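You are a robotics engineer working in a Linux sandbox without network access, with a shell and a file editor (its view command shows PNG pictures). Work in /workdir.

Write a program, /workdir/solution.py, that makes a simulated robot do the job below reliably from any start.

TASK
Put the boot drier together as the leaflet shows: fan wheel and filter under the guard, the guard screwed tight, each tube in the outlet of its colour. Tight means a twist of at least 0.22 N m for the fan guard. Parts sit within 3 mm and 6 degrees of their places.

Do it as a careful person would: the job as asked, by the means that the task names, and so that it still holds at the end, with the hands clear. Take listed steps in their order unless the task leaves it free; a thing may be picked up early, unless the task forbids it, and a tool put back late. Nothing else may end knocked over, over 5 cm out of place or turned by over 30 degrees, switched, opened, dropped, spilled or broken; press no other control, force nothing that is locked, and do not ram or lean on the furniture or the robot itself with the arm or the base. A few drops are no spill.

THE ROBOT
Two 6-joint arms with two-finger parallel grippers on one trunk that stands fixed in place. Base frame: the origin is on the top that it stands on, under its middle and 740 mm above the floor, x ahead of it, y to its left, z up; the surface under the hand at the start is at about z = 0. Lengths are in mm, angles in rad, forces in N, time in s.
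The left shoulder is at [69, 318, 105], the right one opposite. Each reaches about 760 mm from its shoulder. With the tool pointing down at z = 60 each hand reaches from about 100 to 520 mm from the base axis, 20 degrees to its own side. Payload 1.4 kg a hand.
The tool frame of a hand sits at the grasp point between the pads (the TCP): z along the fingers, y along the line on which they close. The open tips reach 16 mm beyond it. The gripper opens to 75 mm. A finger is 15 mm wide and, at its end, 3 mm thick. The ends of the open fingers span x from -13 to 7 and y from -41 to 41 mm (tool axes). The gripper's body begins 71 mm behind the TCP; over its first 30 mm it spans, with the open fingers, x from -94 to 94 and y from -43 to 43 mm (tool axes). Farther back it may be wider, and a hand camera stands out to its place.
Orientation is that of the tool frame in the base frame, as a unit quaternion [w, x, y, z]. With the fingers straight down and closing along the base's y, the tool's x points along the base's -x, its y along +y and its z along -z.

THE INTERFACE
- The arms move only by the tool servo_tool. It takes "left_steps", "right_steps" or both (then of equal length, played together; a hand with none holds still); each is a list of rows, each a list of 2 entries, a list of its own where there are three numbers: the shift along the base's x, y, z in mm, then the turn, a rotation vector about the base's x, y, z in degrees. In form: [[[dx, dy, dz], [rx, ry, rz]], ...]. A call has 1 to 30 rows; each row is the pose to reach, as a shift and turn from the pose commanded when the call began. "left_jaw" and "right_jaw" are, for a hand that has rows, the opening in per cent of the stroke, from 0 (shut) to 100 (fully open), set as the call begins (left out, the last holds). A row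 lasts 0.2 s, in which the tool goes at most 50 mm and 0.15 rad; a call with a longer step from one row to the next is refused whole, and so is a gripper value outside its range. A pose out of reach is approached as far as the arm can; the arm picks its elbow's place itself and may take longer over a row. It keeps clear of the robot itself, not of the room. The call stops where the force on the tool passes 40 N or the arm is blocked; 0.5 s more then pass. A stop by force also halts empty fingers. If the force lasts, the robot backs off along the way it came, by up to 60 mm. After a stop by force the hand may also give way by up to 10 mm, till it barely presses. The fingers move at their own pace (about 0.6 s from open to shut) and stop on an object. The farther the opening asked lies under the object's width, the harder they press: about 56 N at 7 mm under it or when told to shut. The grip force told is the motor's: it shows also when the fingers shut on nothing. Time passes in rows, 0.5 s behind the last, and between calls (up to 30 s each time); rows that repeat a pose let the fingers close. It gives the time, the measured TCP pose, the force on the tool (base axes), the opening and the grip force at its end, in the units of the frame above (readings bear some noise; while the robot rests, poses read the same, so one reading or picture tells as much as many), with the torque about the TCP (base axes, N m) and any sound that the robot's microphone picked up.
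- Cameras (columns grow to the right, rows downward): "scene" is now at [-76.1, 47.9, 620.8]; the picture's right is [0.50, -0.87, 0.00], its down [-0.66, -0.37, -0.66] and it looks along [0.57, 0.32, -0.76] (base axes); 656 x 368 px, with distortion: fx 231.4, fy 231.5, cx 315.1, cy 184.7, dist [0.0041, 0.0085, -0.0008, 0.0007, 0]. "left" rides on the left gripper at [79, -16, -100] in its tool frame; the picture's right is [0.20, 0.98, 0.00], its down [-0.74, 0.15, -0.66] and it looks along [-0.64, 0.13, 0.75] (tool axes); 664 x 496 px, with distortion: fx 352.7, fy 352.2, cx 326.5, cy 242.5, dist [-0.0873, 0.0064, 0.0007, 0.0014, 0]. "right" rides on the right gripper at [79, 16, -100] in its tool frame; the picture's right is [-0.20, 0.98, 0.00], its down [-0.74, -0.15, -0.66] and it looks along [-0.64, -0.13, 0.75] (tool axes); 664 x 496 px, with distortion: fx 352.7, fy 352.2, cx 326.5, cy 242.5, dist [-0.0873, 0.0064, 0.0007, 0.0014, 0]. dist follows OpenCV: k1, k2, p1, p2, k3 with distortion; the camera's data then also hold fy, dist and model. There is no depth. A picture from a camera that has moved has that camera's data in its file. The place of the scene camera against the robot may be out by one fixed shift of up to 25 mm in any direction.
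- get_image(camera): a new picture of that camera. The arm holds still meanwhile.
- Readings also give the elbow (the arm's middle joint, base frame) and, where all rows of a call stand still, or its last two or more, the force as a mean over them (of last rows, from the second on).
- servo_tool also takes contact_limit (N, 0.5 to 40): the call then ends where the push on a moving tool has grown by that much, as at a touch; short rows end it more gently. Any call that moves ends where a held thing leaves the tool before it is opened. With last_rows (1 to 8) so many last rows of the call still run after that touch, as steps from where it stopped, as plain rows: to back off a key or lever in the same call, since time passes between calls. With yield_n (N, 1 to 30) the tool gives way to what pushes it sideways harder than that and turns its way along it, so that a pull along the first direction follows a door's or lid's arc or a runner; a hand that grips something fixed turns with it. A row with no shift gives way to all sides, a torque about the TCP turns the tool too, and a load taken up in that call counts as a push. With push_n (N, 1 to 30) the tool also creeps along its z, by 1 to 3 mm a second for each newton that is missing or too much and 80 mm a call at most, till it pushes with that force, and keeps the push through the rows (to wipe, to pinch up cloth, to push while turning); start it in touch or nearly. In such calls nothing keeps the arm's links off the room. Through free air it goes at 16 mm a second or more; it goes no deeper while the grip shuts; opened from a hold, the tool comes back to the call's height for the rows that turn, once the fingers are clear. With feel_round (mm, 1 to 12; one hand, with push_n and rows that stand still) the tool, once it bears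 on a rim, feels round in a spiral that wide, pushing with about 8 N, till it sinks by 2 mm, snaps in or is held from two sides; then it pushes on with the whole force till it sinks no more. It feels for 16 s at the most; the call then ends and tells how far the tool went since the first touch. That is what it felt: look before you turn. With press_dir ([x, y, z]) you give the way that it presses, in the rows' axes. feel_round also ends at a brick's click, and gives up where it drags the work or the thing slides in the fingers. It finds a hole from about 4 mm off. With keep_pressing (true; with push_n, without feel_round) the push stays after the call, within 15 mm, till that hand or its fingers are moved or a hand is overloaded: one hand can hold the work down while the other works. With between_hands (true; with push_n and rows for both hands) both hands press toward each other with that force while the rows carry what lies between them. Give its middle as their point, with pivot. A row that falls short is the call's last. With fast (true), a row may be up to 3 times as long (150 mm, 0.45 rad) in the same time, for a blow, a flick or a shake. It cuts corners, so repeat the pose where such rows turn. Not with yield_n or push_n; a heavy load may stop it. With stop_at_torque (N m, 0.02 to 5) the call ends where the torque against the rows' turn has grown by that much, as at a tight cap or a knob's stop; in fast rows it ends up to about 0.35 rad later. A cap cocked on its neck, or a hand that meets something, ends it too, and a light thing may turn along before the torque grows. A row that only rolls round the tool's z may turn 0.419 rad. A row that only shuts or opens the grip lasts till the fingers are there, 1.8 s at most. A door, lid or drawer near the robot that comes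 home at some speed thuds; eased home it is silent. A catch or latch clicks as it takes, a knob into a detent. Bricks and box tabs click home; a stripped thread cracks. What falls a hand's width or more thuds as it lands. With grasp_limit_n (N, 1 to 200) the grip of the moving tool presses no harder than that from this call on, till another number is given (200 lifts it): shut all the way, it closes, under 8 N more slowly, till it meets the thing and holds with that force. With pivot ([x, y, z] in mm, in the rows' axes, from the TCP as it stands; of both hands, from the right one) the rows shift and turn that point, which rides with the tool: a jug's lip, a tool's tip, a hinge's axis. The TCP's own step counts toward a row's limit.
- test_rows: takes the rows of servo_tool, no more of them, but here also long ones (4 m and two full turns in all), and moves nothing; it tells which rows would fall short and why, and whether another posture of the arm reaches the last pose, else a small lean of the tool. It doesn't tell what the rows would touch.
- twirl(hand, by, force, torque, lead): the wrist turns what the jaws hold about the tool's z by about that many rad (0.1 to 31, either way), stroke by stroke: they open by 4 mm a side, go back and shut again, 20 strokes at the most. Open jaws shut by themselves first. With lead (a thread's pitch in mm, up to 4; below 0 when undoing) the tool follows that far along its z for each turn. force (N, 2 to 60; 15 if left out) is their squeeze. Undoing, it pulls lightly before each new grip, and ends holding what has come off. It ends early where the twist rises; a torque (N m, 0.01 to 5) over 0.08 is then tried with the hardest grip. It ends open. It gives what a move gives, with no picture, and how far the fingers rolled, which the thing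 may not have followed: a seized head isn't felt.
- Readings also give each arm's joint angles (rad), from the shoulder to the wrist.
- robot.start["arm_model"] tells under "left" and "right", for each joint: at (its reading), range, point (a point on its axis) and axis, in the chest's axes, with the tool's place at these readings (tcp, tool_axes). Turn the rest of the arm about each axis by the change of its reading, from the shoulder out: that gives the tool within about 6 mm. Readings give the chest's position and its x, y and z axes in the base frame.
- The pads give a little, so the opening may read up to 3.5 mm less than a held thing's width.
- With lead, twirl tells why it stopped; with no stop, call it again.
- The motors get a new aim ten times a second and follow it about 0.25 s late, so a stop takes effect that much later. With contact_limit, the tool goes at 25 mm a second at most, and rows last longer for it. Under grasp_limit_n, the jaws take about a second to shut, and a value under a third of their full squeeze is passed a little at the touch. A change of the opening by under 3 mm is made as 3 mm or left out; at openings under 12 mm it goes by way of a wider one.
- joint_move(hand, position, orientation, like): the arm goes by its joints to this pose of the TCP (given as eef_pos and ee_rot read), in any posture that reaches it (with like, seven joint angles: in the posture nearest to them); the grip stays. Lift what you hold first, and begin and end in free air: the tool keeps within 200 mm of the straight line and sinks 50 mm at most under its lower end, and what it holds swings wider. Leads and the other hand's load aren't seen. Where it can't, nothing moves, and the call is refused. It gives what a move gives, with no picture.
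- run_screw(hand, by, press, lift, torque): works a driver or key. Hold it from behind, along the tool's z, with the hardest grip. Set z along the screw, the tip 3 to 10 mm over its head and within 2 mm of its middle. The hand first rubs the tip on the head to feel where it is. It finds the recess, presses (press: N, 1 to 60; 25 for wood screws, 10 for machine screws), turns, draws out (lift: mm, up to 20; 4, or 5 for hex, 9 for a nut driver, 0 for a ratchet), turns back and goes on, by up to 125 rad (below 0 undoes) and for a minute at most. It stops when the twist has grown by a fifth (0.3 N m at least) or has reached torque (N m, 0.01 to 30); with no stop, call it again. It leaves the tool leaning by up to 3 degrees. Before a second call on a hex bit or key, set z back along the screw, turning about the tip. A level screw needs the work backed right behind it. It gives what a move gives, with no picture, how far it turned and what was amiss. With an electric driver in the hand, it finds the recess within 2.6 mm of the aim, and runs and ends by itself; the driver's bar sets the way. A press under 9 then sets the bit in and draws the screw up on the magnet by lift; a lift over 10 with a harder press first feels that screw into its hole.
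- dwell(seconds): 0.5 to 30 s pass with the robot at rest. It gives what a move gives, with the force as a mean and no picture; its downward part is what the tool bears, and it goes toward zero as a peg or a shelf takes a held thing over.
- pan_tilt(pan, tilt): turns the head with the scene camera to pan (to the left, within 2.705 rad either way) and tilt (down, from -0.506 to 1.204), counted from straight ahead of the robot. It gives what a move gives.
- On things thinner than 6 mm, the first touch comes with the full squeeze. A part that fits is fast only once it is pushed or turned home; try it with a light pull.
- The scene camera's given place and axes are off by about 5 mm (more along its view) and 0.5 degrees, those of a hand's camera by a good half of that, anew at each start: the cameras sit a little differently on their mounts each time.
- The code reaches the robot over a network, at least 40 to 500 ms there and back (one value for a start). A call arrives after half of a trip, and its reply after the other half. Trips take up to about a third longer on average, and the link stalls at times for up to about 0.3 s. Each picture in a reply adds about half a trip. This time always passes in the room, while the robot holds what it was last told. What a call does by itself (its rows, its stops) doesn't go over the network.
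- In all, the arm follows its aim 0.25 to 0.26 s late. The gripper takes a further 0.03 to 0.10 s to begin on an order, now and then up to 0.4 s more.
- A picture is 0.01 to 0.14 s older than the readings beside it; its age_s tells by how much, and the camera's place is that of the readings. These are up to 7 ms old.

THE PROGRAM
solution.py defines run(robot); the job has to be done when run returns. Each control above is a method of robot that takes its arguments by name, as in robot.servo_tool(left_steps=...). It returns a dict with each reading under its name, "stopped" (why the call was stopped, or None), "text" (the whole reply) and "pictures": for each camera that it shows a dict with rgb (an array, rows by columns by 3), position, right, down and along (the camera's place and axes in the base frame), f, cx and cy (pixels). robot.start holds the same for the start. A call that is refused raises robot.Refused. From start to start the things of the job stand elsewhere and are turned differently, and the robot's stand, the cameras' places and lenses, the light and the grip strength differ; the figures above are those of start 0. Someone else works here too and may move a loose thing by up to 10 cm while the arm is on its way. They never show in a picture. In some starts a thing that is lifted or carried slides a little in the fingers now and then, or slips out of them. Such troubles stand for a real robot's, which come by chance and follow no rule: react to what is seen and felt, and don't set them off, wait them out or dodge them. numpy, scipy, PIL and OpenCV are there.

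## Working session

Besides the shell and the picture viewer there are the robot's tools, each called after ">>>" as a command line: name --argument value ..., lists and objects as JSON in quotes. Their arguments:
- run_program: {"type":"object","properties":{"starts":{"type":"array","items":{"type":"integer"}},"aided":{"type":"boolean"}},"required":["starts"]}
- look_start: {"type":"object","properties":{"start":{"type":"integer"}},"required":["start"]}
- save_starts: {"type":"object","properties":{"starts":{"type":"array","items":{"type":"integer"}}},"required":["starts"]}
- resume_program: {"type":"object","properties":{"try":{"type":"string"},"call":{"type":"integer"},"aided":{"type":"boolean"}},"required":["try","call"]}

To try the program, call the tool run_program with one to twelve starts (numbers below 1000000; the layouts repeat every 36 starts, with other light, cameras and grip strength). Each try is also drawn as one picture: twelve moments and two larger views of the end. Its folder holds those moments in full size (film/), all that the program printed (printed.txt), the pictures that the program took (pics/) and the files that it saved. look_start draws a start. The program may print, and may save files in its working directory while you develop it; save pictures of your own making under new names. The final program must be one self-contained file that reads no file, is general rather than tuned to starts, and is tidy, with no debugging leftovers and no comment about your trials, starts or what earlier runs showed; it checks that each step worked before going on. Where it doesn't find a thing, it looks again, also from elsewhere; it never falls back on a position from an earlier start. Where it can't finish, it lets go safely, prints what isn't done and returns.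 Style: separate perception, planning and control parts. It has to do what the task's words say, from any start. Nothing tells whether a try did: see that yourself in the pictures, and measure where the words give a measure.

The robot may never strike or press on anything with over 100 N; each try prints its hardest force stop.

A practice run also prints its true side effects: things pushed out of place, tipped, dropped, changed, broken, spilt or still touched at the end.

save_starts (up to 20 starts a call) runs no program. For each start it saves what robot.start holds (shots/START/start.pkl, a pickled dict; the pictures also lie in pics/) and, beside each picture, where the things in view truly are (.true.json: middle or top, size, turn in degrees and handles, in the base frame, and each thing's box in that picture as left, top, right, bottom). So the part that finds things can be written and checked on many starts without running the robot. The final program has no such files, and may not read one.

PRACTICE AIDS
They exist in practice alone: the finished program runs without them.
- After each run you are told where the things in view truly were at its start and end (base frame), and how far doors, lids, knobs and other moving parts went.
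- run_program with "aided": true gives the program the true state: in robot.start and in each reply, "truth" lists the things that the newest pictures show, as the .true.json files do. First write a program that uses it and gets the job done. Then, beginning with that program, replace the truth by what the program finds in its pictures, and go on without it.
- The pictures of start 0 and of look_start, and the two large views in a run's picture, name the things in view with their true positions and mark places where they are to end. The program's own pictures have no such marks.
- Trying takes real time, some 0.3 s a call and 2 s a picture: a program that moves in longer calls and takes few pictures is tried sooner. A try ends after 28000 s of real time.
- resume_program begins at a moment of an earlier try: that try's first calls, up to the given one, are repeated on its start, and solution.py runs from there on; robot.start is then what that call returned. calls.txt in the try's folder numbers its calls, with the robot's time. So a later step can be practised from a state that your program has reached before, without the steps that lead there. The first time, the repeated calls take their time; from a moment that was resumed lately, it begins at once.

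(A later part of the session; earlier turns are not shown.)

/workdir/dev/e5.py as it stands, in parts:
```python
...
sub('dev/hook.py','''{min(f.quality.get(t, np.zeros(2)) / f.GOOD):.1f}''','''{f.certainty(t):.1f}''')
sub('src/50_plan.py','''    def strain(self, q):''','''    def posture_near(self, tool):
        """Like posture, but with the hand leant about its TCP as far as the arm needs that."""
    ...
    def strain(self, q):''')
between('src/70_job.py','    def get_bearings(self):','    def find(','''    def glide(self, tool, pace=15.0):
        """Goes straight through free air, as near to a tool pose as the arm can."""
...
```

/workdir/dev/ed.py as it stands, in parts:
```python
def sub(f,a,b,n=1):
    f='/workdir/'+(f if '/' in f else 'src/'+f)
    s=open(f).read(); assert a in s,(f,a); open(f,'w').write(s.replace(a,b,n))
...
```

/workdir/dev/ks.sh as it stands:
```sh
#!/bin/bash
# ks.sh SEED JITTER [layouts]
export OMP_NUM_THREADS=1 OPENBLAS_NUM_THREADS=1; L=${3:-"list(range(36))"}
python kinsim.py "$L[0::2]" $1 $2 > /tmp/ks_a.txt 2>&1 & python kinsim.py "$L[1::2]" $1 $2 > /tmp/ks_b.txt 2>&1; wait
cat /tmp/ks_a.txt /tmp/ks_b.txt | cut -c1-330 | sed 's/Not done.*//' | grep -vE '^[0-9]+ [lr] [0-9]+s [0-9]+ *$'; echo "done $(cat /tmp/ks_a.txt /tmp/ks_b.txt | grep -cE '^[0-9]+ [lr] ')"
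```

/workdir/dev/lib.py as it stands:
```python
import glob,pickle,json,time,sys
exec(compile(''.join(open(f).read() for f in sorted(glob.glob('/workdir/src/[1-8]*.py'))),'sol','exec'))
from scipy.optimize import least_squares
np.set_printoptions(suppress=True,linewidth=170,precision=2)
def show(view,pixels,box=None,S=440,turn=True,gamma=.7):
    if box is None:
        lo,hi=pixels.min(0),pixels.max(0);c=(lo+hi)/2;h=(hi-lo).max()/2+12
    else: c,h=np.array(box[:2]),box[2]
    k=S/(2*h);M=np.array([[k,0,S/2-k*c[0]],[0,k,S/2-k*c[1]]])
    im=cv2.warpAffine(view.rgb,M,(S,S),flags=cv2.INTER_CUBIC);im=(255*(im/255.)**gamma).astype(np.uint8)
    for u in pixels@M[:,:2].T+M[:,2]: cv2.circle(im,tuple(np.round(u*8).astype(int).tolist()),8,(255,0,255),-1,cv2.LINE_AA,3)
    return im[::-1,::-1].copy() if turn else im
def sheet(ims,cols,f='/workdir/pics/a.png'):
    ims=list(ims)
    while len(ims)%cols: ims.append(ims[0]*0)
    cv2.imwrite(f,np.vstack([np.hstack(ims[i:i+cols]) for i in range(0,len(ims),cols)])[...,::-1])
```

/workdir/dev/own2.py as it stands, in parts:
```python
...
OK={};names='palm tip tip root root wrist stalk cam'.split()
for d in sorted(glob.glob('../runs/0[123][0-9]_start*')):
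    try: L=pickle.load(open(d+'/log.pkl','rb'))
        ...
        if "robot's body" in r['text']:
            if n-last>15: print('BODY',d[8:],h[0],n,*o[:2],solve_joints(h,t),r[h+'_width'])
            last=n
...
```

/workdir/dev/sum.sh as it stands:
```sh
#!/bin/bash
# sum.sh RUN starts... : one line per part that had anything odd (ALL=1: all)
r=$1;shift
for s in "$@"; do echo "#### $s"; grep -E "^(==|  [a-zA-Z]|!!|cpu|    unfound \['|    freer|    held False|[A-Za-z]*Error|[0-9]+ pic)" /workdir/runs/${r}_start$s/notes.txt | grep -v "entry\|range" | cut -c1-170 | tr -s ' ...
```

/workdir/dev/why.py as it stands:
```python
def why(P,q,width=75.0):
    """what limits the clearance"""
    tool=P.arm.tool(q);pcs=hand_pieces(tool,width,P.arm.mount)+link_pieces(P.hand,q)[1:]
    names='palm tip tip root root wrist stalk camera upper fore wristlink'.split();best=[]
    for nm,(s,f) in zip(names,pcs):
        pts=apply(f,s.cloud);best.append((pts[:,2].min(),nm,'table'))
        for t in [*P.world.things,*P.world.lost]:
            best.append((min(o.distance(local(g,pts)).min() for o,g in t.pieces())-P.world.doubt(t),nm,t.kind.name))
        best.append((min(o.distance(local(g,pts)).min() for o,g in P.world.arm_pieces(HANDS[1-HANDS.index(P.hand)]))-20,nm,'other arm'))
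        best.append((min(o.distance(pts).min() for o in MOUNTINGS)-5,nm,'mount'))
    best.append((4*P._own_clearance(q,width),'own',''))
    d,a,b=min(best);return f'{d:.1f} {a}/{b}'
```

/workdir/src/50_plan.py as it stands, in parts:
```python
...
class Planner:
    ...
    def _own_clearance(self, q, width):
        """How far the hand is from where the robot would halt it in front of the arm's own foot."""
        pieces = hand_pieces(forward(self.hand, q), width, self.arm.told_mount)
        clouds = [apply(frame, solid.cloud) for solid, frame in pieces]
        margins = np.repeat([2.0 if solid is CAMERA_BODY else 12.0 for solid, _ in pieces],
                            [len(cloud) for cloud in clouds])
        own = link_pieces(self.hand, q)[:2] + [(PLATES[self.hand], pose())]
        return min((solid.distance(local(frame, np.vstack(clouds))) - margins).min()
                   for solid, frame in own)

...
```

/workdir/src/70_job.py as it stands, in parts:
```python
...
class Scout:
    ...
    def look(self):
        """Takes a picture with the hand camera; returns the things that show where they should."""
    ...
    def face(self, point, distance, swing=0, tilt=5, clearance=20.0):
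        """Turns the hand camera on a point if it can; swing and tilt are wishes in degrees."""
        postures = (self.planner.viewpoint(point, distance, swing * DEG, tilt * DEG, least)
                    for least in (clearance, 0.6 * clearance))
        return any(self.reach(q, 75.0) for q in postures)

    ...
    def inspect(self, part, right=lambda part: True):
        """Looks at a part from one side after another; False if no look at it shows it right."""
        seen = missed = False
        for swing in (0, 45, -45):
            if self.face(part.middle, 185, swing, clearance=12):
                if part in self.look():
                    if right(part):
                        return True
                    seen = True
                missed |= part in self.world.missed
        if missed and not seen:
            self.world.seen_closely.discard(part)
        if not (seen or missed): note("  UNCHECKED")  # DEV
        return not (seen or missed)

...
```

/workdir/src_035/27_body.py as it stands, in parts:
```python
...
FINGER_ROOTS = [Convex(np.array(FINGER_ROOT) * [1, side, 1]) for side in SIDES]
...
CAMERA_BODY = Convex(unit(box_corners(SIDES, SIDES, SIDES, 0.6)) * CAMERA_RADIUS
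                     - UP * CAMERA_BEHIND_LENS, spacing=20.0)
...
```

>>> run_program --starts '[34,8,18,25,23,24,26,30,29,6]' --aided true

```text
start 34: the program ran to its end; ended at 768 s after 435 calls; force stops 0; side effects: none; picture: runs/036_start34/film.png
truly, at the start (base frame, mm): fan wheel middle [484.0, -336.0, 10.0], turned 113.0 degrees; air filter middle [354.0, -259.0, 6.0], turned 142.0 degrees; charcoal pot middle [497.0, -424.0, 15.0], turned 121.0 degrees; charcoal pot middle [389.0, -168.0, 15.0], turned 155.0 degrees; glove tube middle [570.0, -618.0, 45.0], turned 149.0 degrees; glove nozzle middle [244.0, -49.0, 42.0], turned 100.0 degrees; boot tube middle [528.0, -686.0, 60.0], turned 149.0 degrees; boot nozzle middle [166.0, -63.0, 37.0], turned 100.0 degrees; boot tube middle [468.0, -650.0, 60.0], turned 149.0 degrees; boot nozzle middle [153.0, 6.0, 37.0], turned 100.0 degrees; glove tube middle [510.0, -581.0, 45.0], turned 149.0 degrees; glove nozzle middle [232.0, 20.0, 42.0], turned 100.0 degrees; fan guard middle [459.0, -245.0, 10.0], turned 136.0 degrees; leaflet middle [105.0, -603.0, 133.0], turned 139.0 degrees; blower base middle [304.0, -361.0, 35.0], turned 135.0 degrees; tube board middle [519.0, -634.0, 11.0], turned 149.0 degrees
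truly, at the end (base frame, mm): air filter middle [304.0, -360.0, 72.0], turned 126.0 degrees; charcoal pot middle [404.0, -413.0, 60.0], turned 119.0 degrees; charcoal pot middle [251.0, -261.0, 60.0], turned 151.0 degrees; glove tube middle [186.0, -280.0, 80.0], turned 155.0 degrees; glove nozzle middle [186.0, -280.0, 135.0], turned 55.0 degrees; boot tube middle [231.0, -324.0, 95.0], turned -127.0 degrees; boot nozzle middle [232.0, -324.0, 160.0], turned 35.0 degrees; boot tube middle [340.0, -433.0, 95.0], turned 163.0 degrees; boot nozzle middle [340.0, -433.0, 160.0], turned 5.0 degrees; glove nozzle middle [385.0, -478.0, 135.0], turned 16.0 degrees; fan guard middle [304.0, -361.0, 71.0], turned 96.0 degrees; blower base middle [304.0, -361.0, 35.0], turned 135.0 degrees; nozzle holder middle [198.0, -22.0, 11.0], turned 100.0 degrees; leaflet middle [105.0, -603.0, 133.0], turned 139.0 degrees
calls 436 mishaps {}

start 8: the program ran to its end; ended at 908 s after 441 calls; force stops 0; side effects: none; picture: runs/036_start8/film.png
truly, at the start (base frame, mm): fan wheel middle [399.0, 393.0, 10.0], turned -126.0 degrees; air filter middle [345.0, 326.0, 6.0], turned -131.0 degrees; charcoal pot middle [486.0, 465.0, 15.0], turned -138.0 degrees; charcoal pot middle [193.0, 239.0, 15.0], turned -147.0 degrees; glove tube middle [703.0, 441.0, 45.0], turned -113.0 degrees; glove nozzle middle [155.0, 74.0, 42.0], turned -124.0 degrees; boot tube middle [777.0, 410.0, 60.0], turned -113.0 degrees; boot nozzle middle [221.0, 30.0, 37.0], turned -124.0 degrees; boot tube middle [750.0, 345.0, 60.0], turned -113.0 degrees; boot nozzle middle [182.0, -29.0, 37.0], turned -124.0 degrees; glove tube middle [676.0, 376.0, 45.0], turned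 -113.0 degrees; glove nozzle middle [116.0, 16.0, 42.0], turned -124.0 degrees; fan guard middle [295.0, 257.0, 10.0], turned -131.0 degrees; blower base middle [431.0, 233.0, 35.0], turned -135.0 degrees; leaflet middle [539.0, -65.0, 133.0], turned -149.0 degrees; tube board middle [727.0, 393.0, 11.0], turned -113.0 degrees
truly, at the end (base frame, mm): air filter middle [432.0, 234.0, 72.0], turned -145.0 degrees; charcoal pot middle [485.0, 333.0, 60.0], turned -155.0 degrees; charcoal pot middle [332.0, 180.0, 60.0], turned -165.0 degrees; glove tube middle [351.0, 116.0, 80.0], turned -153.0 degrees; glove nozzle middle [352.0, 116.0, 135.0], turned -85.0 degrees; boot tube middle [395.0, 161.0, 95.0], turned -155.0 degrees; boot nozzle middle [396.0, 161.0, 160.0], turned -85.0 degrees; boot tube middle [505.0, 270.0, 95.0], turned -107.0 degrees; boot nozzle middle [504.0, 270.0, 160.0], turned -45.0 degrees; glove tube middle [549.0, 314.0, 80.0], turned -85.0 degrees; glove nozzle middle [549.0, 314.0, 135.0], turned -45.0 degrees; fan guard middle [432.0, 233.0, 71.0], turned -118.0 degrees; leaflet middle [539.0, -65.0, 133.0], turned -149.0 degrees; blower base middle [432.0, 233.0, 35.0], turned -135.0 degrees; nozzle holder middle [169.0, 23.0, 11.0], turned -124.0 degrees
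calls 442 mishaps {}

start 18: the program ran to its end; ended at 922 s after 462 calls; force stops 0; side effects: none; picture: runs/036_start18/film.png
truly, at the start (base frame, mm): fan wheel middle [321.0, 386.0, 10.0], turned -122.0 degrees; air filter middle [342.0, 295.0, 6.0], turned -133.0 degrees; charcoal pot middle [429.0, 442.0, 15.0], turned -131.0 degrees; charcoal pot middle [254.0, 196.0, 15.0], turned -130.0 degrees; glove tube middle [525.0, 587.0, 45.0], turned -107.0 degrees; glove nozzle middle [111.0, 178.0, 42.0], turned -141.0 degrees; boot tube middle [602.0, 563.0, 60.0], turned -107.0 degrees; boot nozzle middle [162.0, 116.0, 37.0], turned -141.0 degrees; boot nozzle middle [107.0, 72.0, 37.0], turned -141.0 degrees; glove tube middle [505.0, 520.0, 45.0], turned -107.0 degrees; glove nozzle middle [57.0, 134.0, 42.0], turned -141.0 degrees; fan guard middle [238.0, 285.0, 10.0], turned -157.0 degrees; blower base middle [431.0, 233.0, 35.0], turned -135.0 degrees; tube board middle [553.0, 542.0, 11.0], turned -107.0 degrees; leaflet middle [610.0, 9.0, 133.0], turned -155.0 degrees; nozzle holder middle [109.0, 125.0, 11.0], turned -141.0 degrees
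truly, at the end (base frame, mm): air filter middle [432.0, 233.0, 72.0], turned -144.0 degrees; charcoal pot middle [484.0, 333.0, 60.0], turned -143.0 degrees; charcoal pot middle [332.0, 181.0, 60.0], turned -125.0 degrees; glove tube middle [350.0, 117.0, 80.0], turned -171.0 degrees; glove nozzle middle [351.0, 118.0, 135.0], turned 144.0 degrees; boot tube middle [395.0, 161.0, 95.0], turned -160.0 degrees; boot nozzle middle [395.0, 161.0, 160.0], turned -115.0 degrees; boot tube middle [504.0, 270.0, 95.0], turned -148.0 degrees; boot nozzle middle [504.0, 270.0, 160.0], turned -45.0 degrees; glove tube middle [549.0, 314.0, 80.0], turned -127.0 degrees; glove nozzle middle [549.0, 313.0, 135.0], turned -125.0 degrees; fan guard middle [431.0, 233.0, 71.0], turned 171.0 degrees; blower base middle [431.0, 233.0, 35.0], turned -135.0 degrees; leaflet middle [610.0, 9.0, 133.0], turned -155.0 degrees; nozzle holder middle [109.0, 125.0, 11.0], turned -141.0 degrees
calls 463 mishaps {'arm stops short of the glove nozzle': 1, 'glove nozzle stays on the rim': 1}

start 25: the program ran to its end; ended at 863 s after 448 calls; force stops 0; side effects: none; picture: runs/036_start25/film.png
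truly, at the start (base frame, mm): fan wheel middle [222.0, -203.0, 10.0], turned -66.0 degrees; air filter middle [321.0, -293.0, 6.0], turned -34.0 degrees; charcoal pot middle [267.0, -38.0, 15.0], turned -38.0 degrees; charcoal pot middle [483.0, -425.0, 15.0], turned -66.0 degrees; glove tube middle [156.0, 70.0, 45.0], turned -35.0 degrees; glove nozzle middle [648.0, -388.0, 42.0], turned -47.0 degrees; boot tube middle [201.0, 136.0, 60.0], turned -35.0 degrees; boot nozzle middle [706.0, -334.0, 37.0], turned -47.0 degrees; boot tube middle [259.0, 96.0, 60.0], turned -35.0 degrees; boot nozzle middle [754.0, -386.0, 37.0], turned -47.0 degrees; glove tube middle [213.0, 30.0, 45.0], turned -35.0 degrees; glove nozzle middle [695.0, -440.0, 42.0], turned -47.0 degrees; fan guard middle [365.0, -362.0, 10.0], turned -47.0 degrees; blower base middle [403.0, -205.0, 35.0], turned -45.0 degrees; tube board middle [207.0, 83.0, 11.0], turned -35.0 degrees; leaflet middle [600.0, 69.0, 133.0], turned -42.0 degrees
truly, at the end (base frame, mm): air filter middle [404.0, -205.0, 72.0], turned -18.0 degrees; charcoal pot middle [304.0, -153.0, 60.0], turned -55.0 degrees; charcoal pot middle [456.0, -304.0, 60.0], turned -42.0 degrees; glove tube middle [521.0, -286.0, 80.0], turned -106.0 degrees; glove nozzle middle [323.0, -87.0, 135.0], turned -4.0 degrees; boot tube middle [476.0, -241.0, 95.0], turned -105.0 degrees; boot nozzle middle [368.0, -132.0, 160.0], turned -44.0 degrees; boot tube middle [368.0, -132.0, 95.0], turned -75.0 degrees; boot nozzle middle [477.0, -241.0, 160.0], turned -34.0 degrees; glove tube middle [323.0, -88.0, 80.0], turned -54.0 degrees; glove nozzle middle [521.0, -285.0, 135.0], turned -25.0 degrees; fan guard middle [403.0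, -205.0, 71.0], turned -33.0 degrees; tube board middle [208.0, 83.0, 11.0], turned -35.0 degrees; leaflet middle [600.0, 69.0, 133.0], turned -42.0 degrees; blower base middle [403.0, -205.0, 35.0], turned -45.0 degrees
calls 449 mishaps {}

start 23: the program ran to its end; ended at 858 s after 438 calls; force stops 0; side effects: none; picture: runs/036_start23/film.png
truly, at the start (base frame, mm): fan wheel middle [447.0, 350.0, 10.0], turned -137.0 degrees; air filter middle [389.0, 300.0, 6.0], turned -122.0 degrees; charcoal pot middle [464.0, 422.0, 15.0], turned -130.0 degrees; charcoal pot middle [252.0, 111.0, 15.0], turned -107.0 degrees; glove tube middle [626.0, 502.0, 45.0], turned -118.0 degrees; glove nozzle middle [169.0, 58.0, 42.0], turned -142.0 degrees; boot tube middle [696.0, 464.0, 60.0], turned -118.0 degrees; boot nozzle middle [219.0, -5.0, 37.0], turned -142.0 degrees; boot tube middle [664.0, 402.0, 60.0], turned -118.0 degrees; boot nozzle middle [164.0, -48.0, 37.0], turned -142.0 degrees; glove tube middle [593.0, 440.0, 45.0], turned -118.0 degrees; glove nozzle middle [114.0, 15.0, 42.0], turned -142.0 degrees; fan guard middle [278.0, 239.0, 10.0], turned -155.0 degrees; blower base middle [467.0, 198.0, 35.0], turned -135.0 degrees; tube board middle [645.0, 452.0, 11.0], turned -118.0 degrees; leaflet middle [712.0, 116.0, 133.0], turned -132.0 degrees
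truly, at the end (base frame, mm): air filter middle [467.0, 198.0, 72.0], turned -146.0 degrees; charcoal pot middle [367.0, 145.0, 60.0], turned -172.0 degrees; charcoal pot middle [520.0, 298.0, 60.0], turned -59.0 degrees; glove tube middle [386.0, 81.0, 80.0], turned -171.0 degrees; glove nozzle middle [386.0, 81.0, 135.0], turned -115.0 degrees; boot tube middle [431.0, 125.0, 95.0], turned -157.0 degrees; boot nozzle middle [539.0, 235.0, 160.0], turned -66.0 degrees; boot tube middle [539.0, 235.0, 95.0], turned -135.0 degrees; boot nozzle middle [430.0, 125.0, 160.0], turned -95.0 degrees; glove tube middle [584.0, 278.0, 80.0], turned -135.0 degrees; glove nozzle middle [584.0, 279.0, 135.0], turned -56.0 degrees; fan guard middle [467.0, 198.0, 71.0], turned -173.0 degrees; blower base middle [467.0, 198.0, 35.0], turned -135.0 degrees; nozzle holder middle [167.0, 5.0, 11.0], turned -142.0 degrees
calls 439 mishaps {}

start 24: the program ran to its end; ended at 960 s after 443 calls; force stops 0; side effects: none; picture: runs/036_start24/film.png
truly, at the start (base frame, mm): fan wheel middle [388.0, 403.0, 10.0], turned -162.0 degrees; air filter middle [348.0, 301.0, 6.0], turned -138.0 degrees; charcoal pot middle [480.0, 459.0, 15.0], turned -112.0 degrees; charcoal pot middle [263.0, 106.0, 15.0], turned -119.0 degrees; glove nozzle middle [128.0, 181.0, 42.0], turned -147.0 degrees; boot tube middle [769.0, 383.0, 60.0], turned -150.0 degrees; boot nozzle middle [172.0, 114.0, 37.0], turned -147.0 degrees; boot tube middle [708.0, 349.0, 60.0], turned -150.0 degrees; boot nozzle middle [113.0, 76.0, 37.0], turned -147.0 degrees; glove tube middle [668.0, 418.0, 45.0], turned -150.0 degrees; glove nozzle middle [70.0, 143.0, 42.0], turned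 -147.0 degrees; fan guard middle [242.0, 286.0, 10.0], turned -134.0 degrees; blower base middle [431.0, 233.0, 35.0], turned -135.0 degrees; leaflet middle [495.0, -10.0, 133.0], turned -146.0 degrees; nozzle holder middle [121.0, 129.0, 11.0], turned -147.0 degrees; tube board middle [719.0, 401.0, 11.0], turned -150.0 degrees
truly, at the end (base frame, mm): air filter middle [432.0, 233.0, 72.0], turned -127.0 degrees; charcoal pot middle [484.0, 333.0, 60.0], turned -121.0 degrees; charcoal pot middle [332.0, 181.0, 60.0], turned -92.0 degrees; glove tube middle [351.0, 116.0, 80.0], turned 163.0 degrees; glove nozzle middle [351.0, 117.0, 135.0], turned -45.0 degrees; boot tube middle [395.0, 161.0, 95.0], turned 176.0 degrees; boot nozzle middle [396.0, 161.0, 160.0], turned -115.0 degrees; boot tube middle [505.0, 269.0, 95.0], turned -126.0 degrees; boot nozzle middle [504.0, 270.0, 160.0], turned -35.0 degrees; glove tube middle [548.0, 314.0, 80.0], turned -135.0 degrees; glove nozzle middle [548.0, 314.0, 135.0], turned 24.0 degrees; fan guard middle [431.0, 233.0, 71.0], turned -172.0 degrees; leaflet middle [495.0, -10.0, 133.0], turned -146.0 degrees; blower base middle [431.0, 233.0, 35.0], turned -135.0 degrees; nozzle holder middle [121.0, 129.0, 11.0], turned -147.0 degrees
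calls 444 mishaps {}

start 26: the program ran to its end; ended at 730 s after 463 calls; force stops 0; side effects: none; picture: runs/036_start26/film.png
truly, at the start (base frame, mm): fan wheel middle [377.0, 423.0, 10.0], turned -144.0 degrees; air filter middle [352.0, 334.0, 6.0], turned -142.0 degrees; charcoal pot middle [483.0, 442.0, 15.0], turned -101.0 degrees; charcoal pot middle [187.0, 238.0, 15.0], turned -171.0 degrees; glove tube middle [674.0, 470.0, 45.0], turned -125.0 degrees; glove nozzle middle [309.0, 33.0, 42.0], turned -143.0 degrees; boot tube middle [740.0, 424.0, 60.0], turned -125.0 degrees; boot nozzle middle [357.0, -31.0, 37.0], turned -143.0 degrees; boot tube middle [700.0, 367.0, 60.0], turned -125.0 degrees; boot nozzle middle [300.0, -73.0, 37.0], turned -143.0 degrees; glove tube middle [634.0, 412.0, 45.0], turned -125.0 degrees; glove nozzle middle [253.0, -9.0, 42.0], turned -143.0 degrees; fan guard middle [283.0, 272.0, 10.0], turned -137.0 degrees; nozzle holder middle [305.0, -20.0, 11.0], turned -143.0 degrees
truly, at the end (base frame, mm): air filter middle [432.0, 233.0, 72.0], turned -162.0 degrees; charcoal pot middle [484.0, 333.0, 60.0], turned -116.0 degrees; charcoal pot middle [332.0, 180.0, 60.0], turned 146.0 degrees; glove tube middle [350.0, 116.0, 80.0], turned -171.0 degrees; glove nozzle middle [350.0, 116.0, 135.0], turned -125.0 degrees; boot tube middle [395.0, 161.0, 95.0], turned -152.0 degrees; boot nozzle middle [503.0, 269.0, 160.0], turned -95.0 degrees; boot tube middle [504.0, 269.0, 95.0], turned -114.0 degrees; boot nozzle middle [395.0, 161.0, 160.0], turned -106.0 degrees; glove tube middle [549.0, 314.0, 80.0], turned -124.0 degrees; glove nozzle middle [549.0, 314.0, 135.0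], turned -76.0 degrees; fan guard middle [431.0, 233.0, 71.0], turned -171.0 degrees; nozzle holder middle [304.0, -20.0, 11.0], turned -143.0 degrees; blower base middle [431.0, 233.0, 35.0], turned -135.0 degrees; leaflet middle [641.0, 93.0, 133.0], turned -135.0 degrees
calls 464 mishaps {'fan guard is not where it was': 1}

start 30: the program ran to its end; ended at 753 s after 452 calls; force stops 0; side effects: none; picture: runs/036_start30/film.png
truly, at the start (base frame, mm): fan wheel middle [212.0, -110.0, 10.0], turned -71.0 degrees; air filter middle [291.0, -225.0, 6.0], turned -45.0 degrees; charcoal pot middle [199.0, -203.0, 15.0], turned -17.0 degrees; charcoal pot middle [273.0, -336.0, 15.0], turned -53.0 degrees; glove tube middle [117.0, 131.0, 45.0], turned -77.0 degrees; glove nozzle middle [556.0, -381.0, 42.0], turned -74.0 degrees; boot tube middle [194.0, 150.0, 60.0], turned -77.0 degrees; boot nozzle middle [633.0, -359.0, 37.0], turned -74.0 degrees; boot tube middle [211.0, 82.0, 60.0], turned -77.0 degrees; boot nozzle middle [652.0, -427.0, 37.0], turned -74.0 degrees; glove tube middle [133.0, 63.0, 45.0], turned -77.0 degrees; glove nozzle middle [575.0, -448.0, 42.0], turned -74.0 degrees; fan guard middle [363.0, -296.0, 10.0], turned -18.0 degrees; tube board middle [164.0, 106.0, 11.0], turned -77.0 degrees; leaflet middle [642.0, -35.0, 133.0], turned -40.0 degrees; blower base middle [403.0, -134.0, 35.0], turned -45.0 degrees
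truly, at the end (base frame, mm): air filter middle [403.0, -134.0, 72.0], turned -37.0 degrees; charcoal pot middle [456.0, -234.0, 60.0], turned -2.0 degrees; charcoal pot middle [303.0, -81.0, 60.0], turned -1.0 degrees; glove tube middle [321.0, -17.0, 80.0], turned -117.0 degrees; glove nozzle middle [321.0, -16.0, 135.0], turned -24.0 degrees; boot tube middle [476.0, -171.0, 95.0], turned -146.0 degrees; boot nozzle middle [366.0, -61.0, 160.0], turned -25.0 degrees; boot tube middle [367.0, -62.0, 95.0], turned -116.0 degrees; boot nozzle middle [476.0, -170.0, 160.0], turned -45.0 degrees; glove tube middle [520.0, -214.0, 80.0], turned -153.0 degrees; glove nozzle middle [520.0, -214.0, 135.0], turned -44.0 degrees; fan guard middle [403.0, -134.0, 71.0], turned -98.0 degrees; tube board middle [163.0, 106.0, 11.0], turned -77.0 degrees; blower base middle [403.0, -134.0, 35.0], turned -45.0 degrees; leaflet middle [642.0, -35.0, 133.0], turned -40.0 degrees
calls 453 mishaps {}

start 29: the program ran to its end; ended at 837 s after 445 calls; force stops 0; side effects: none; picture: runs/036_start29/film.png
truly, at the start (base frame, mm): fan wheel middle [420.0, 376.0, 10.0], turned -116.0 degrees; air filter middle [354.0, 334.0, 6.0], turned -142.0 degrees; charcoal pot middle [435.0, 485.0, 15.0], turned -156.0 degrees; charcoal pot middle [233.0, 210.0, 15.0], turned -163.0 degrees; glove tube middle [678.0, 416.0, 45.0], turned -133.0 degrees; glove nozzle middle [151.0, 155.0, 42.0], turned -170.0 degrees; boot tube middle [736.0, 361.0, 60.0], turned -133.0 degrees; boot nozzle middle [165.0, 76.0, 37.0], turned -170.0 degrees; boot tube middle [688.0, 310.0, 60.0], turned -133.0 degrees; boot nozzle middle [96.0, 64.0, 37.0], turned -170.0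 degrees; glove tube middle [630.0, 365.0, 45.0], turned -133.0 degrees; glove nozzle middle [82.0, 143.0, 42.0], turned -170.0 degrees; fan guard middle [289.0, 260.0, 10.0], turned -144.0 degrees; blower base middle [431.0, 233.0, 35.0], turned -135.0 degrees; leaflet middle [529.0, -24.0, 133.0], turned -126.0 degrees; tube board middle [683.0, 363.0, 11.0], turned -133.0 degrees
truly, at the end (base frame, mm): air filter middle [432.0, 233.0, 72.0], turned -152.0 degrees; charcoal pot middle [484.0, 333.0, 60.0], turned -176.0 degrees; charcoal pot middle [332.0, 181.0, 60.0], turned -161.0 degrees; glove tube middle [351.0, 117.0, 80.0], turned -170.0 degrees; glove nozzle middle [550.0, 314.0, 135.0], turned -36.0 degrees; boot tube middle [395.0, 161.0, 95.0], turned -144.0 degrees; boot nozzle middle [504.0, 270.0, 160.0], turned -143.0 degrees; boot tube middle [504.0, 269.0, 95.0], turned -171.0 degrees; boot nozzle middle [395.0, 161.0, 160.0], turned -115.0 degrees; glove tube middle [549.0, 314.0, 80.0], turned -135.0 degrees; glove nozzle middle [351.0, 117.0, 135.0], turned 145.0 degrees; fan guard middle [431.0, 233.0, 71.0], turned -137.0 degrees; leaflet middle [529.0, -24.0, 133.0], turned -126.0 degrees; blower base middle [431.0, 233.0, 35.0], turned -135.0 degrees; nozzle holder middle [124.0, 109.0, 11.0], turned -170.0 degrees
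calls 446 mishaps {}

start 6: the program ran to its end; ended at 747 s after 428 calls; force stops 0; side effects: none; picture: runs/036_start6/film.png
truly, at the start (base frame, mm): fan wheel middle [256.0, -225.0, 10.0], turned -57.0 degrees; air filter middle [309.0, -290.0, 6.0], turned -33.0 degrees; charcoal pot middle [222.0, -172.0, 15.0], turned -22.0 degrees; charcoal pot middle [577.0, -358.0, 15.0], turned -24.0 degrees; glove tube middle [108.0, -64.0, 45.0], turned -30.0 degrees; glove nozzle middle [655.0, -423.0, 42.0], turned -22.0 degrees; boot tube middle [148.0, 5.0, 60.0], turned -30.0 degrees; boot nozzle middle [685.0, -349.0, 37.0], turned -22.0 degrees; boot tube middle [209.0, -30.0, 60.0], turned -30.0 degrees; boot nozzle middle [750.0, -375.0, 37.0], turned -22.0 degrees; glove tube middle [169.0, -99.0, 45.0], turned -30.0 degrees; fan guard middle [355.0, -399.0, 10.0], turned -29.0 degrees; blower base middle [403.0, -205.0, 35.0], turned -45.0 degrees; leaflet middle [596.0, -37.0, 133.0], turned -40.0 degrees; nozzle holder middle [702.0, -399.0, 11.0], turned -22.0 degrees; tube board middle [158.0, -47.0, 11.0], turned -30.0 degrees
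truly, at the end (base frame, mm): air filter middle [404.0, -205.0, 72.0], turned -19.0 degrees; charcoal pot middle [303.0, -152.0, 60.0], turned -23.0 degrees; charcoal pot middle [456.0, -305.0, 60.0], turned -19.0 degrees; glove tube middle [323.0, -87.0, 80.0], turned -63.0 degrees; glove nozzle middle [323.0, -87.0, 135.0], turned 36.0 degrees; boot tube middle [476.0, -241.0, 95.0], turned -94.0 degrees; boot nozzle middle [368.0, -132.0, 160.0], turned -5.0 degrees; boot tube middle [367.0, -132.0, 95.0], turned -64.0 degrees; boot nozzle middle [476.0, -240.0, 160.0], turned -15.0 degrees; glove tube middle [521.0, -285.0, 80.0], turned -85.0 degrees; glove nozzle middle [521.0, -285.0, 135.0], turned -5.0 degrees; fan guard middle [403.0, -205.0, 71.0], turned -9.0 degrees; blower base middle [403.0, -205.0, 35.0], turned -45.0 degrees; leaflet middle [596.0, -37.0, 133.0], turned -40.0 degrees; tube board middle [158.0, -48.0, 11.0], turned -30.0 degrees
calls 429 mishaps {}
```

```bash
cd /workdir/dev; ./sum.sh 036 34 8 18 25 23 24 26 30 29 6 | grep -v "^ bearings" | cut -c1-260 | sed 's/; sw.*wound/ wound/' ; n=$(grep -n "stops short" ../runs/036_start18/notes.txt | cut -d: -f1); sed -n "$((n+1)),$((n+85))p" ../runs/036_start18/notes.txt | grep -v "^[0-9]* pic" | cut -c1-150
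```

```text
#### 34
@50== air filter cost 1.39 tilt 0.00 h 21.00; sw 3.14; STIRRED 3.20 T2.3 0; pr 3.35 T2.3 1; pr 3.13 T2.3 1; placed [0.1 -0.2 0.4] 0.12 T0.3 0;
@76== fan guard cost 1.24 tilt 10.00 h 18.39 wound 12.91 [0.05, 0.23, 0.8, 0.89] 0.12; tightened True [0. 0. -4.5] 0.63 T-5.2 0;
@348== glove nozzle cost 1.44 tilt 15.00 h 42.76; sw 9.49; pr 0.65 T0.2 0; UNCHECKED; placed [0. 0. 0.] 0.70 T0.2 0;
@392== boot nozzle cost 0.65 tilt 20.00 h 49.64; sw 8.50; pr -0.59 T-1.  0; placed [-0.7 -0.2 0.2] 0.81 T-0.9 0; UNCHECKED;cpu 78.97;
#### 8
@25== fan wheel cost 0.51 tilt 20.00 h 26.84; sw 15.70; STIRRED 6.49 T6.2 2; pr 0.32 T0.2 1; placed [-0.4 0. -0.9] 0.68 T0.2 0;
@74== fan guard cost 1.35 tilt 10.00 h 18.39 wound 12.91 [0.09, 0.26, 0.73, 0.82] 0.13; tightened True [-0.1 0.1 -5.1] 1.44 T-5.3 0;
#### 18
@71== fan guard cost 1.39 tilt 10.00 h 18.39 wound 12.91 [0.08, 0.35, 0.71, 0.77] 0.14; tightened True [-0.1 -0. -4.9] 0.36 T-5.3 0;
@342== glove nozzle cost 1.85 tilt 15.00 h 42.76;@349!! MISHAP the arm stops short of the glove nozzle;
@349== glove nozzle cost 1.57 tilt 20.00 h 42.58; sw 16.57; STIRRED 16.28 T15.4 1;@377!! MISHAP the glove nozzle stays on the rim; sw 5.56; pr -0.35 T-0.4 0; placed [-1.6 -0.4 0. ] 0.51 T-0.4 0;
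#### 25
@51== air filter cost 1.41 tilt 15.00 h 20.61;@54 freer True 1.68 2.06;@65 freer True 0.83 1.42;@67 freer False 0.81 1.41; sw 1.98; STIRRED 1.82 T1.1 1; pr 2.02 T1.1 1; placed [0.7 -0.1 0.2] 0.41 T0.1 0;
@79== fan guard cost 1.28 tilt 10.00 h 18.39 wound 13.05 [0.09, 0.35, 0.77, 0.9] 0.14; tightened True [-0.1 0. -7.9] 1.63 T-5.4 0;
@183== charcoal pot cost 0.79 tilt 20.00 h 30.58;@197 freer True 1.29 1.99;@199 freer False 1.29 1.98; sw 4.24; pr 0.34 T0.2 1; placed [0.2 0.5 0.2] 0.34 T0.2 0;
@350== glove nozzle cost 0.96 tilt 50.00 h 40.50;@353 freer True 2.51 2.75;@355 freer False 2.51 2.72; sw 1.25; pr -0.44 T0.2 1; placed [-0.1 0.7 0.4] 0.74 T0.2 0;
@377== boot nozzle cost 1.07 tilt 60.00 h 47.00;@396 held False [0. 0. 0.] [0. 0. 0.]; sw 2.16; pr 0.71 T0.  1; placed [0.4 0.5 1.2] 0.83 T-0.  0;
#### 23
@74== fan guard cost 1.28 tilt 10.00 h 18.39 wound 13.10 [0.55, 0.35, 0.78, 0.89] 0.12; tightened True [-0.2 0.1 -4.8] 0.28 T-5.3 0;
#### 24
@72== fan guard cost 1.38 tilt 10.00 h 18.39 wound 12.96 [0.42, 0.51, 0.57, 0.71] 0.13; tightened True [-0.2 0. -5. ] 0.50 T-5.3 0;
#### 26
@75== fan guard cost 1.27 tilt 10.00 h 18.39;@78!! MISHAP the fan guard is not where it was; found [336.5 345.1 0.5] [-0. 0. 1.];
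@92== fan guard cost 1.22 tilt 10.00 h 18.39 wound 12.98 [0.51, 0.5, 0.6, 0.64] 0.13; tightened True [-0.1 0. -5.1] 0.14 T-5.3 0;
#### 30
@71== fan guard cost 1.26 tilt 10.00 h 18.39 wound 14.59 [0.07, 0.3, 0.78, 0.78] 0.13; tightened True [-0.1 0. -5. ] 0.55 T-5.4 0;
#### 29
@25== fan wheel cost 0.51 tilt 20.00 h 26.84; sw 15.66; STIRRED 7.86 T8.1 1; pr 0.29 T0.1 1; placed [-0.4 0.3 -1. ] 0.49 T0.1 0;
@75== fan guard cost 1.31 tilt 10.00 h 18.39 wound 12.96 [0.66, 0.5, 0.61, 0.71] 0.14; tightened True [-0.2 0.1 -5.1] 0.81 T-5.3 0;
#### 6
@19 freer False 2.26 2.51; bearings shift[1.9 -2.1] blba[0. 0.]-0 le[-4. 7.]-0 tubo[0. 1.]-0 noho[1. -2.]-0;
@73== fan guard cost 1.27 tilt 10.00 h 18.39 wound 12.93 [0.17, 0.46, 0.62, 0.62] 0.15; tightened True [-0.2 0.1 -8.1] 2.11 T-5.5 0;
356 servo 1r [0. 0. 0.]  t 691.10 p [128.3, 205.1, 71.0] F [0.4, -0.2, 0.4] Tz -0.03 w 49.60 g 0.10 
357 servo 1r [0. 0. 0.] {'left_jaw': 79.47} t 692.30 p [128.2, 205.2, 70.9] F [1.3, 0.0, 0.2] Tz 0.01 w 59.70 g 0.10 
358 servo 5r [ 0.1  0.3 24.9]  t 694.30 p [128.2, 205.6, 93.9] F [-1.1, 0.3, -0.5] Tz -0.01 w 59.70 g 0.20 
== glove nozzle cost 1.57 tilt 20.00 h 42.58
359 servo 18r [-14.4  -2.   49.9] {'left_jaw': 66.67} t 705.10 p [114.1, 202.3, 143.1] F [0.6, -0.5, 0.3] Tz -0.03 w 49.60 g 0.00 
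360 servo 17r [  6.5  -7.3 -56.4] {'left_jaw': 66.67} t 709.50 p [121.6, 196.6, 89.7] F [0.1, -2.8, 2.6] Tz 0.01 w 49.60 g 0.10 
    cam [0.1 0.2 0.3] [-0.1  0.1  0. ] glno:1.7 bono:1.7 gltu:1.7
363 servo 1r [  1.2   0.2 -12. ]  t 713.00 p [122.3, 196.8, 78.2] F [-1.0, -1.4, 1.7] Tz 0.05 w 49.60 g 0.10 
364 servo 2r [  4.5   2.6 -27.5] {'contact_limit': 20} t 714.90 p [125.0, 197.0, 56.4] F [-0.3, -0.6, 1.6] Tz 0.04 w 49.60 g 0.10 left hand out of rea
    cam [-0.1  0.2  0. ] [-0.   0.1 -0.1] glno:1.7 bono:1.7 gltu:1.7
367 servo 1r [ 1.7  1.9 -6.3]  t 718.30 p [124.9, 197.0, 56.3] F [-0.3, -1.0, 2.0] Tz 0.06 w 49.60 g 0.00 left hand out of reach, approached as far as
368 servo 3r [ 1.6  1.5 -4.4]  t 719.30 p [124.9, 197.0, 56.3] F [0.5, -1.5, 0.8] Tz 0.04 w 49.60 g 0.10 left hand out of reach, approached as far as 
369 servo 3r [ 1.6  1.5 -4.4]  t 720.40 p [125.1, 196.6, 55.8] F [-0.5, -0.9, 1.6] Tz 0.05 w 49.60 g 0.10 left hand out of reach, approached as far as
370 servo 3r [ 1.4  1.8 -4. ]  t 721.90 p [127.3, 197.2, 51.3] F [-0.3, -0.6, 1.8] Tz 0.07 w 49.60 g 0.20 
371 servo 1r [0. 0. 0.] {'grasp_limit_n': 40, 'left_jaw': 0.0} t 723.70 p [127.1, 198.9, 51.2] F [1.5, 0.6, 0.4] Tz 0.02 w 30.40 g 37.70 
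372 servo 4r [ 0.8  0.8 23.4]  t 725.40 p [126.4, 201.0, 71.1] F [-0.4, -0.7, -1.8] Tz 0.01 w 30.40 g 38.80 
    slack 1 [0.94, 0.99]
    held True [-0.6  0.6 -0.2] [-1.8 -1.1  0. ]
    cam [-0.1 -0.   0.2] [-0.1 -0.   0. ] bono:1.7 chpo:1.2[2.2 0.4 0.1] gltu:1.4[ 1.8  0.3 -0. ]
375 servo 20r [227.1 -70.2  85.2]  t 732.90 p [351.4, 132.0, 157.6] F [-1.5, 1.1, -1.2] Tz 0.04 w 30.40 g 39.20 
    slack 1 [0.89, 0.84]
    slack 4 [0.9, 0.84]
    slack 10 [0.9, 0.84]
    held True [0.1 0.1 0. ] [-0.1  0.1  0.1]
    cam [ 1.3 -0.9  0.9] [0.  0.  0.1] blba:2.0[-1.6  1.4 -0. ] fagu:1.6[-1.6  1.4 -0. ] chpo:1.8[-1.5  1.1  0.1] gltu:1.7[-1.3  1.1 -0. ] botu:1.7[-1
378 servo 1r [-1.8  0.9 -5. ]  t 736.90 p [351.8, 131.6, 152.0] F [0.3, -1.2, 1.1] Tz 0.02 w 30.40 g 38.50 
379 servo 3r [-0.1 -1.   1.9]  t 738.30 p [351.6, 131.1, 153.4] F [-0.8, -0.4, -1.0] Tz 0.02 w 30.40 g 38.60 
  entry 8.00 [ 0.9 -0.  -0.4] 18.65
380 servo 22r [ -1.2   2.1 -11.7]  t 743.70 p [356.1, 131.0, 154.4] F [-2.8, 1.6, 1.0] Tz 0.02 w 30.40 g 38.30 
  sw 16.57
381 servo 30r [0. 0. 0.]  t 750.80 p [357.6, 129.8, 154.0] F [0.7, -0.5, 4.9] Tz 0.03 w 30.40 g 38.30 
  STIRRED 16.28 T[ 1.  -0.9 15.4] 1
!! MISHAP the glove nozzle stays on the rim
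382 servo 3r [ 7.1 -2.1  9.2]  t 752.20 p [359.4, 130.1, 154.2] F [1.3, -0.9, 1.1] Tz 0.02 w 30.40 g 38.50 
383 servo 5r [ 1.9  0.6 25.2]  t 754.10 p [359.3, 130.9, 177.7] F [-2.2, 1.4, -2.7] Tz 0.05 w 30.40 g 37.90 
384 servo 5r [ -8.2   0.9 -19.9]  t 756.10 p [351.1, 131.4, 158.0] F [3.5, -1.8, 0.8] Tz 0.08 w 30.40 g 38.70 
    slack 1 [0.9, 0.79]
    slack 4 [0.89, 0.79]
    slack 10 [0.88, 0.79]
    held True [-0.2 -0.2  0.1] [ 0.1 -0.3 -0.5]
    cam [ 0.  -0.2  0. ] [0.2 0.  0. ] blba:1.9 fagu:1.6 gltu:1.7[-1.3  0.2  1.1] botu:1.7
387 servo 3r [-1.  -0.7 -1.3]  t 760.50 p [350.7, 131.6, 157.3] F [0.5, -0.2, 1.1] Tz 0.03 w 30.40 g 38.20 
    slack 1 [0.89, 0.79]
    slack 4 [0.88, 0.78]
    slack 10 [0.88, 0.78]
    held True [ 0.   0.1 -0. ] [-0.1 -0.   0.1]
    cam [0.1 0.1 0.1] [0. 0. 0.] blba:2.0 fagu:1.6 gltu:1.7 botu:1.7
390 servo 3r [-1.  -0.4 -0.8]  t 764.60 p [350.0, 131.7, 155.0] F [1.5, -0.2, 1.3] Tz 0.02 w 30.40 g 38.50 
  entry 8.00 [ 0.9 -0.  -0.4] 18.73
391 servo 22r [ -1.1   2.4 -10.4]  t 769.90 p [348.6, 134.1, 145.9] F [0.4, 0.4, -0.5] Tz -0.01 w 30.40 g 38.50 
  sw 5.56
392 servo 10r [ 1.2 -1.3 -8.7]  t 772.80 p [351.1, 131.5, 139.4] F [1.9, -0.8, 2.4] Tz -0.02 w 30.40 g 38.70 
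  pr -0.35 T[-2.4  0.6 -0.4] 0
393 servo 1r [0. 0. 0.] {'left_jaw': 60.53} t 774.10 p [351.3, 131.7, 139.4] F [-0.7, 0.3, 1.4] Tz -0.02 w 45.40 g 0.10 
394 servo 4r [-2.2  5.7 30.9]  t 775.80 p [348.2, 138.5, 165.0] F [4.3, -3.1, 1.9] Tz -0.03 w 45.40 g 0.00 
395 servo 4r [-17.    0.8  18.1] {'left_jaw': 100.0} t 777.50 p [331.5, 139.4, 184.6] F [-3.4, 2.2, -3.0] Tz -0.03 w 74.50 g 0.00 
    cam [0.2 0.2 1. ] [-0.1  0.1 -0. ] blba:1.9 fagu:1.5 chpo:1.2 chpo:1.7 botu:1.7 botu:1.6 glno:1.8 glno:1.7
  placed [-1.6 -0.4  0. ] 0.51 T[-1.9  1.  -0.4] 0
== boot nozzle cost 0.51 tilt 30.00 h 49.20
398 servo 21r [-207.   -26.9  -99.3] {'left_jaw': 88.0} t 787.10 p [124.6, 111.4, 87.4] F [0.2, -2.3, 3.1] Tz 0.00 w 66.50 g 0.00 
    cam [-0.3 -0.1  0.2] [-0.   0.2  0. ] bono:1.5 bono:1.6
401 servo 1r [  0.3  -3.6 -11. ]  t 790.50 p [124.6, 108.2, 76.9] F [0.8, -1.1, 2.5] Tz 0.01 w 66.50 g 0.10 
402 servo 2r [ -1.6  -9.6 -26.3] {'contact_limit': 20} t 792.40 p [122.4, 98.0, 50.6] F [1.4, -0.4, 2.1] Tz -0.02 w 66.50 g 0.00 
    cam [ 0.6  0.2 -0.5] [ 0.   0.1 -0. ] bono:1.6 bono:1.6
405 servo 1r [0. 0. 0.] {'grasp_limit_n': 40, 'left_jaw': 0.0} t 796.50 p [122.8, 98.3, 50.0] F [-0.5, 0.6, -0.4] Tz 0.06 w 46.80 g 38.60 
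406 servo 5r [ 0.5  0.4 24.4]  t 798.40 p [123.0, 100.2, 72.0] F [-0.7, -0.5, -1.7] Tz 0.01 w 46.80 g 39.60 
    slack 1 [0.91, 0.44]
    held True [-0.2 -0.4  0.4] [ 0.2 -0.3 -0.1]
    cam [-0.4 -0.2  0.2] [0. 0. 0.] bono:1.6
409 servo 29r [379.1 172.2 116.2]  t 807.60 p [502.4, 270.2, 186.6] F [2.5, -0.7, 1.9] Tz 0.00 w 46.80 g 38.80 
    slack 1 [0.83, 0.94]
    slack 4 [0.9, 0.94]
    slack 10 [0.9, 0.94]
    held True [-0.4  0.1  0.9] [-0.1  0.2  0. ]
```

```bash
cd /workdir/dev; sed "s/0\[123\]\[0-9\]_start\*/036_start*/; s/n-last>15/n-last>2/" own2.py > own3.py; python own3.py | cut -c1-260
```

```text
BODY 036_start18 l 347 (18.8, 'root', 'l1', [-28.0, -42.0, -29.0], [55.0, -22.0, -25.0], [28.0, -78.0, 5.0]) (19.3, 'root', 'l0', [-44.0, -52.0, -51.0], [74.0, -32.0, 30.0], [16.0, -79.0, 30.0]) [-0.97 -0.52  2.4   1.34  0.24  1.49] 49.6
BODY 036_start18 l 350 (18.8, 'root', 'l1', [-28.0, -42.0, -29.0], [55.0, -22.0, -25.0], [28.0, -78.0, 5.0]) (19.3, 'root', 'l0', [-44.0, -52.0, -51.0], [74.0, -32.0, 31.0], [16.0, -79.0, 31.0]) [-0.97 -0.52  2.4   1.34  0.24  1.49] 49.6
BODY 036_start18 l 364 (15.1, 'root', 'l1', [-44.0, 48.0, -38.0], [50.0, 41.0, -21.0], [67.0, -51.0, 6.0]) (15.3, 'root', 'l0', [-44.0, 53.0, -57.0], [70.0, 33.0, 24.0], [59.0, -51.0, 24.0]) [-1.16 -0.5   2.46  1.3  -0.36 -1.68] 49.6
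BODY 036_start18 l 367 (15.0, 'root', 'l1', [-44.0, 48.0, -38.0], [50.0, 41.0, -21.0], [67.0, -51.0, 6.0]) (15.3, 'root', 'l0', [-43.0, 53.0, -57.0], [70.0, 33.0, 24.0], [58.0, -51.0, 24.0]) [-1.16 -0.5   2.46  1.3  -0.36 -1.68] 49.6
('cam', 'l1') (5.5, '036_start6', 34, [114.0, 16.0, -120.0], [47.0, 58.0, -4.0])
('cam', 'l0') (4.9, '036_start18', 429, [115.0, -16.0, -112.0], [9.0, -64.0, 27.0])
('stalk', 'l1') (14.9, '036_start34', 271, [80.0, -22.0, -116.0], [-3.0, 52.0, 54.0])
('stalk', 'l0') (18.5, '036_start25', 36, [80.0, -22.0, -130.0], [45.0, 67.0, 18.0])
('tip', 'l1') (18.3, '036_start18', 358, [4.0, -38.0, -12.0], [51.0, -62.0, 4.0])
('root', 'l0') (14.9, '036_start18', 357, [-32.0, -55.0, -50.0], [22.0, -70.0, 28.0])
('tip', 'l0') (38.2, '036_start34', 273, [6.0, -30.0, -18.0], [91.0, 0.0, 49.0])
('root', 'l1') (13.8, '036_start18', 357, [-22.0, -47.0, -29.0], [30.0, -70.0, 4.0])
('palm', 'l0') (18.0, '036_start18', 371, [-30.0, 52.0, -71.0], [46.0, -59.0, 26.0])
('tip', 'plate') (25.4, '036_start24', 334, [6.0, -25.0, 15.0], [7.0, -124.0, -70.0])
('palm', 'l1') (18.1, '036_start18', 371, [7.0, 52.0, -71.0], [16.0, -75.0, 13.0])
('root', 'plate') (51.5, '036_start29', 335, [6.0, -27.0, -18.0], [82.0, -115.0, -43.0])
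```

```bash
cd /workdir/dev; cat > e.py <<'E'
from ed import *
sub('50_plan.py','''        margins = np.repeat([2.0 if solid is CAMERA_BODY else 12.0 for solid, _ in pieces],
                            [len(cloud) for cloud in clouds])
''','''        margins = [2 if solid is CAMERA_BODY else 19 if solid in FINGER_ROOTS else 12
                   for solid, _ in pieces]
        margins = np.repeat(margins, [len(cloud) for cloud in clouds])
''')
E
python e.py; (./ks.sh 3 0 > /tmp/ks3.txt 2>&1 &); sleep 575
```

```text
(no output)
```

```bash
for i in $(seq 110); do pgrep -f kinsim.py >/dev/null || break; sleep 5; done; sleep 1; cat /tmp/ks3.txt; cd /workdir/dev; (./ks.sh 4 4 > /tmp/ks4.txt 2>&1 &)
```

```text
34 r 63s 1654 noview glove nozzle x3; noview boot nozzle x3; glove tube cost 8.5; UNCHECKED x2
25 r 30s 1684 boot nozzle cost 4.2
done 36
```

```bash
sleep 570
```

```text
(no output)
```

```bash
for i in $(seq 110); do pgrep -f kinsim.py >/dev/null || break; sleep 5; done; sleep 1; cat /tmp/ks4.txt
```

```text
6 r 28s 1687 boot nozzle cost 8.5
34 r 59s 1679 noview glove nozzle x3; noview boot nozzle x3; regrasp to; UNCHECKED x2
done 36
```

```bash
cd /workdir/dev; cat > e.py <<'E'
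from ed import *
sub('70_job.py','''            if self.face(part.middle, 185, swing, clearance=12):
                if part in self.look():
                    if right(part):
                        return True
                    seen = True
                missed |= part in self.world.missed
''','''            self.face(part.middle, 185, swing, clearance=12)
            if part in self.look():
                if right(part):
                    return True
                seen = True
            missed |= part in self.world.missed
''')
E
python e.py; ./ks.sh 0 0 "[34,18]"; cd ..; python build.py final; awk 'length>100' solution.py; grep -n "note(\|DEV\|open(\|pickle" solution.py; grep -n "#" solution.py | grep -v "=====" | cut -c1-130; sed -n 1,40p solution.py; python -m pyflakes solution.py 2>&1 | head
```

```text
34 r 52s 1681 long route glove tube 1567; noview glove nozzle; noview boot nozzle x3; glove tube cost 8.9; UNCHECKED
done 2
2498 lines
1994:    def open(self, width):
2222:        hand.open(hand.width + (6 if part.kind is WHEEL else 15))
2330:                hand.open(75.0)
2357:            hand.open(hand.width + 10)
18:# Geometry and arm kinematics
164:# Models: solids, the things of the job, and the robot's own body
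593:# Perception: pictures
597:# Colours are told by log(red / green), log(blue / green) and log(green), each less the table's.
789:# Perception: finding things anywhere in a picture
905:# Perception: fitting the models to a hand camera's picture
1179:# Perception: what is known about the room
1484:# Planning
1869:# Control
1886:    STIFFNESS = np.array([80e3, 80e3, 80e3, 20e3, 15e3, 10e3])  # N mm / rad
2002:# Skills: moving about, looking for things and handling them
2172:    TIGHT = 0.55  # N m, with room for the friction in the reading
2363:# The job
"""Assembles the boot drier: fan wheel, filter, guard, charcoal pots, tubes and nozzles.

Parts of this file: geometry, models, perception, planning, control, skills, and the job itself.
Lengths are in mm and angles in rad; poses are 4 x 4 matrices.
"""
import contextlib
import copy
import functools
import itertools

import cv2
import numpy as np
from scipy.spatial import ConvexHull
from scipy.spatial.distance import cdist
from scipy.spatial.transform import Rotation

# ======================================================================================
# Geometry and arm kinematics
# ======================================================================================

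DEG = np.pi / 180
UP = np.array([0.0, 0.0, 1.0])
HANDS = ("left", "right")
MIRROR = {"left": -1, "right": 1}
JOINT_LOW = np.array([-2.5, -1.53589, 0.03491, -1.53589, -1.53589, -2.05949])
JOINT_HIGH = np.array([2.5, 2.05949, 3.05433, 1.53589, 1.53589, 2.05949])
JOINT_AXES = [2, 1, 1, 1, 0, 2]
WRIST_TO_TCP = np.array([44.0, 0.0, 166.3])


def rot_x(a):
    c, s = np.cos(a), np.sin(a)
    return np.array([[1, 0, 0], [0, c, -s], [0, s, c]])


def rot_y(a):
    c, s = np.cos(a), np.sin(a)
    return np.array([[c, 0, s], [0, 1, 0], [-s, 0, c]])
python3.13: No module named pyflakes
```

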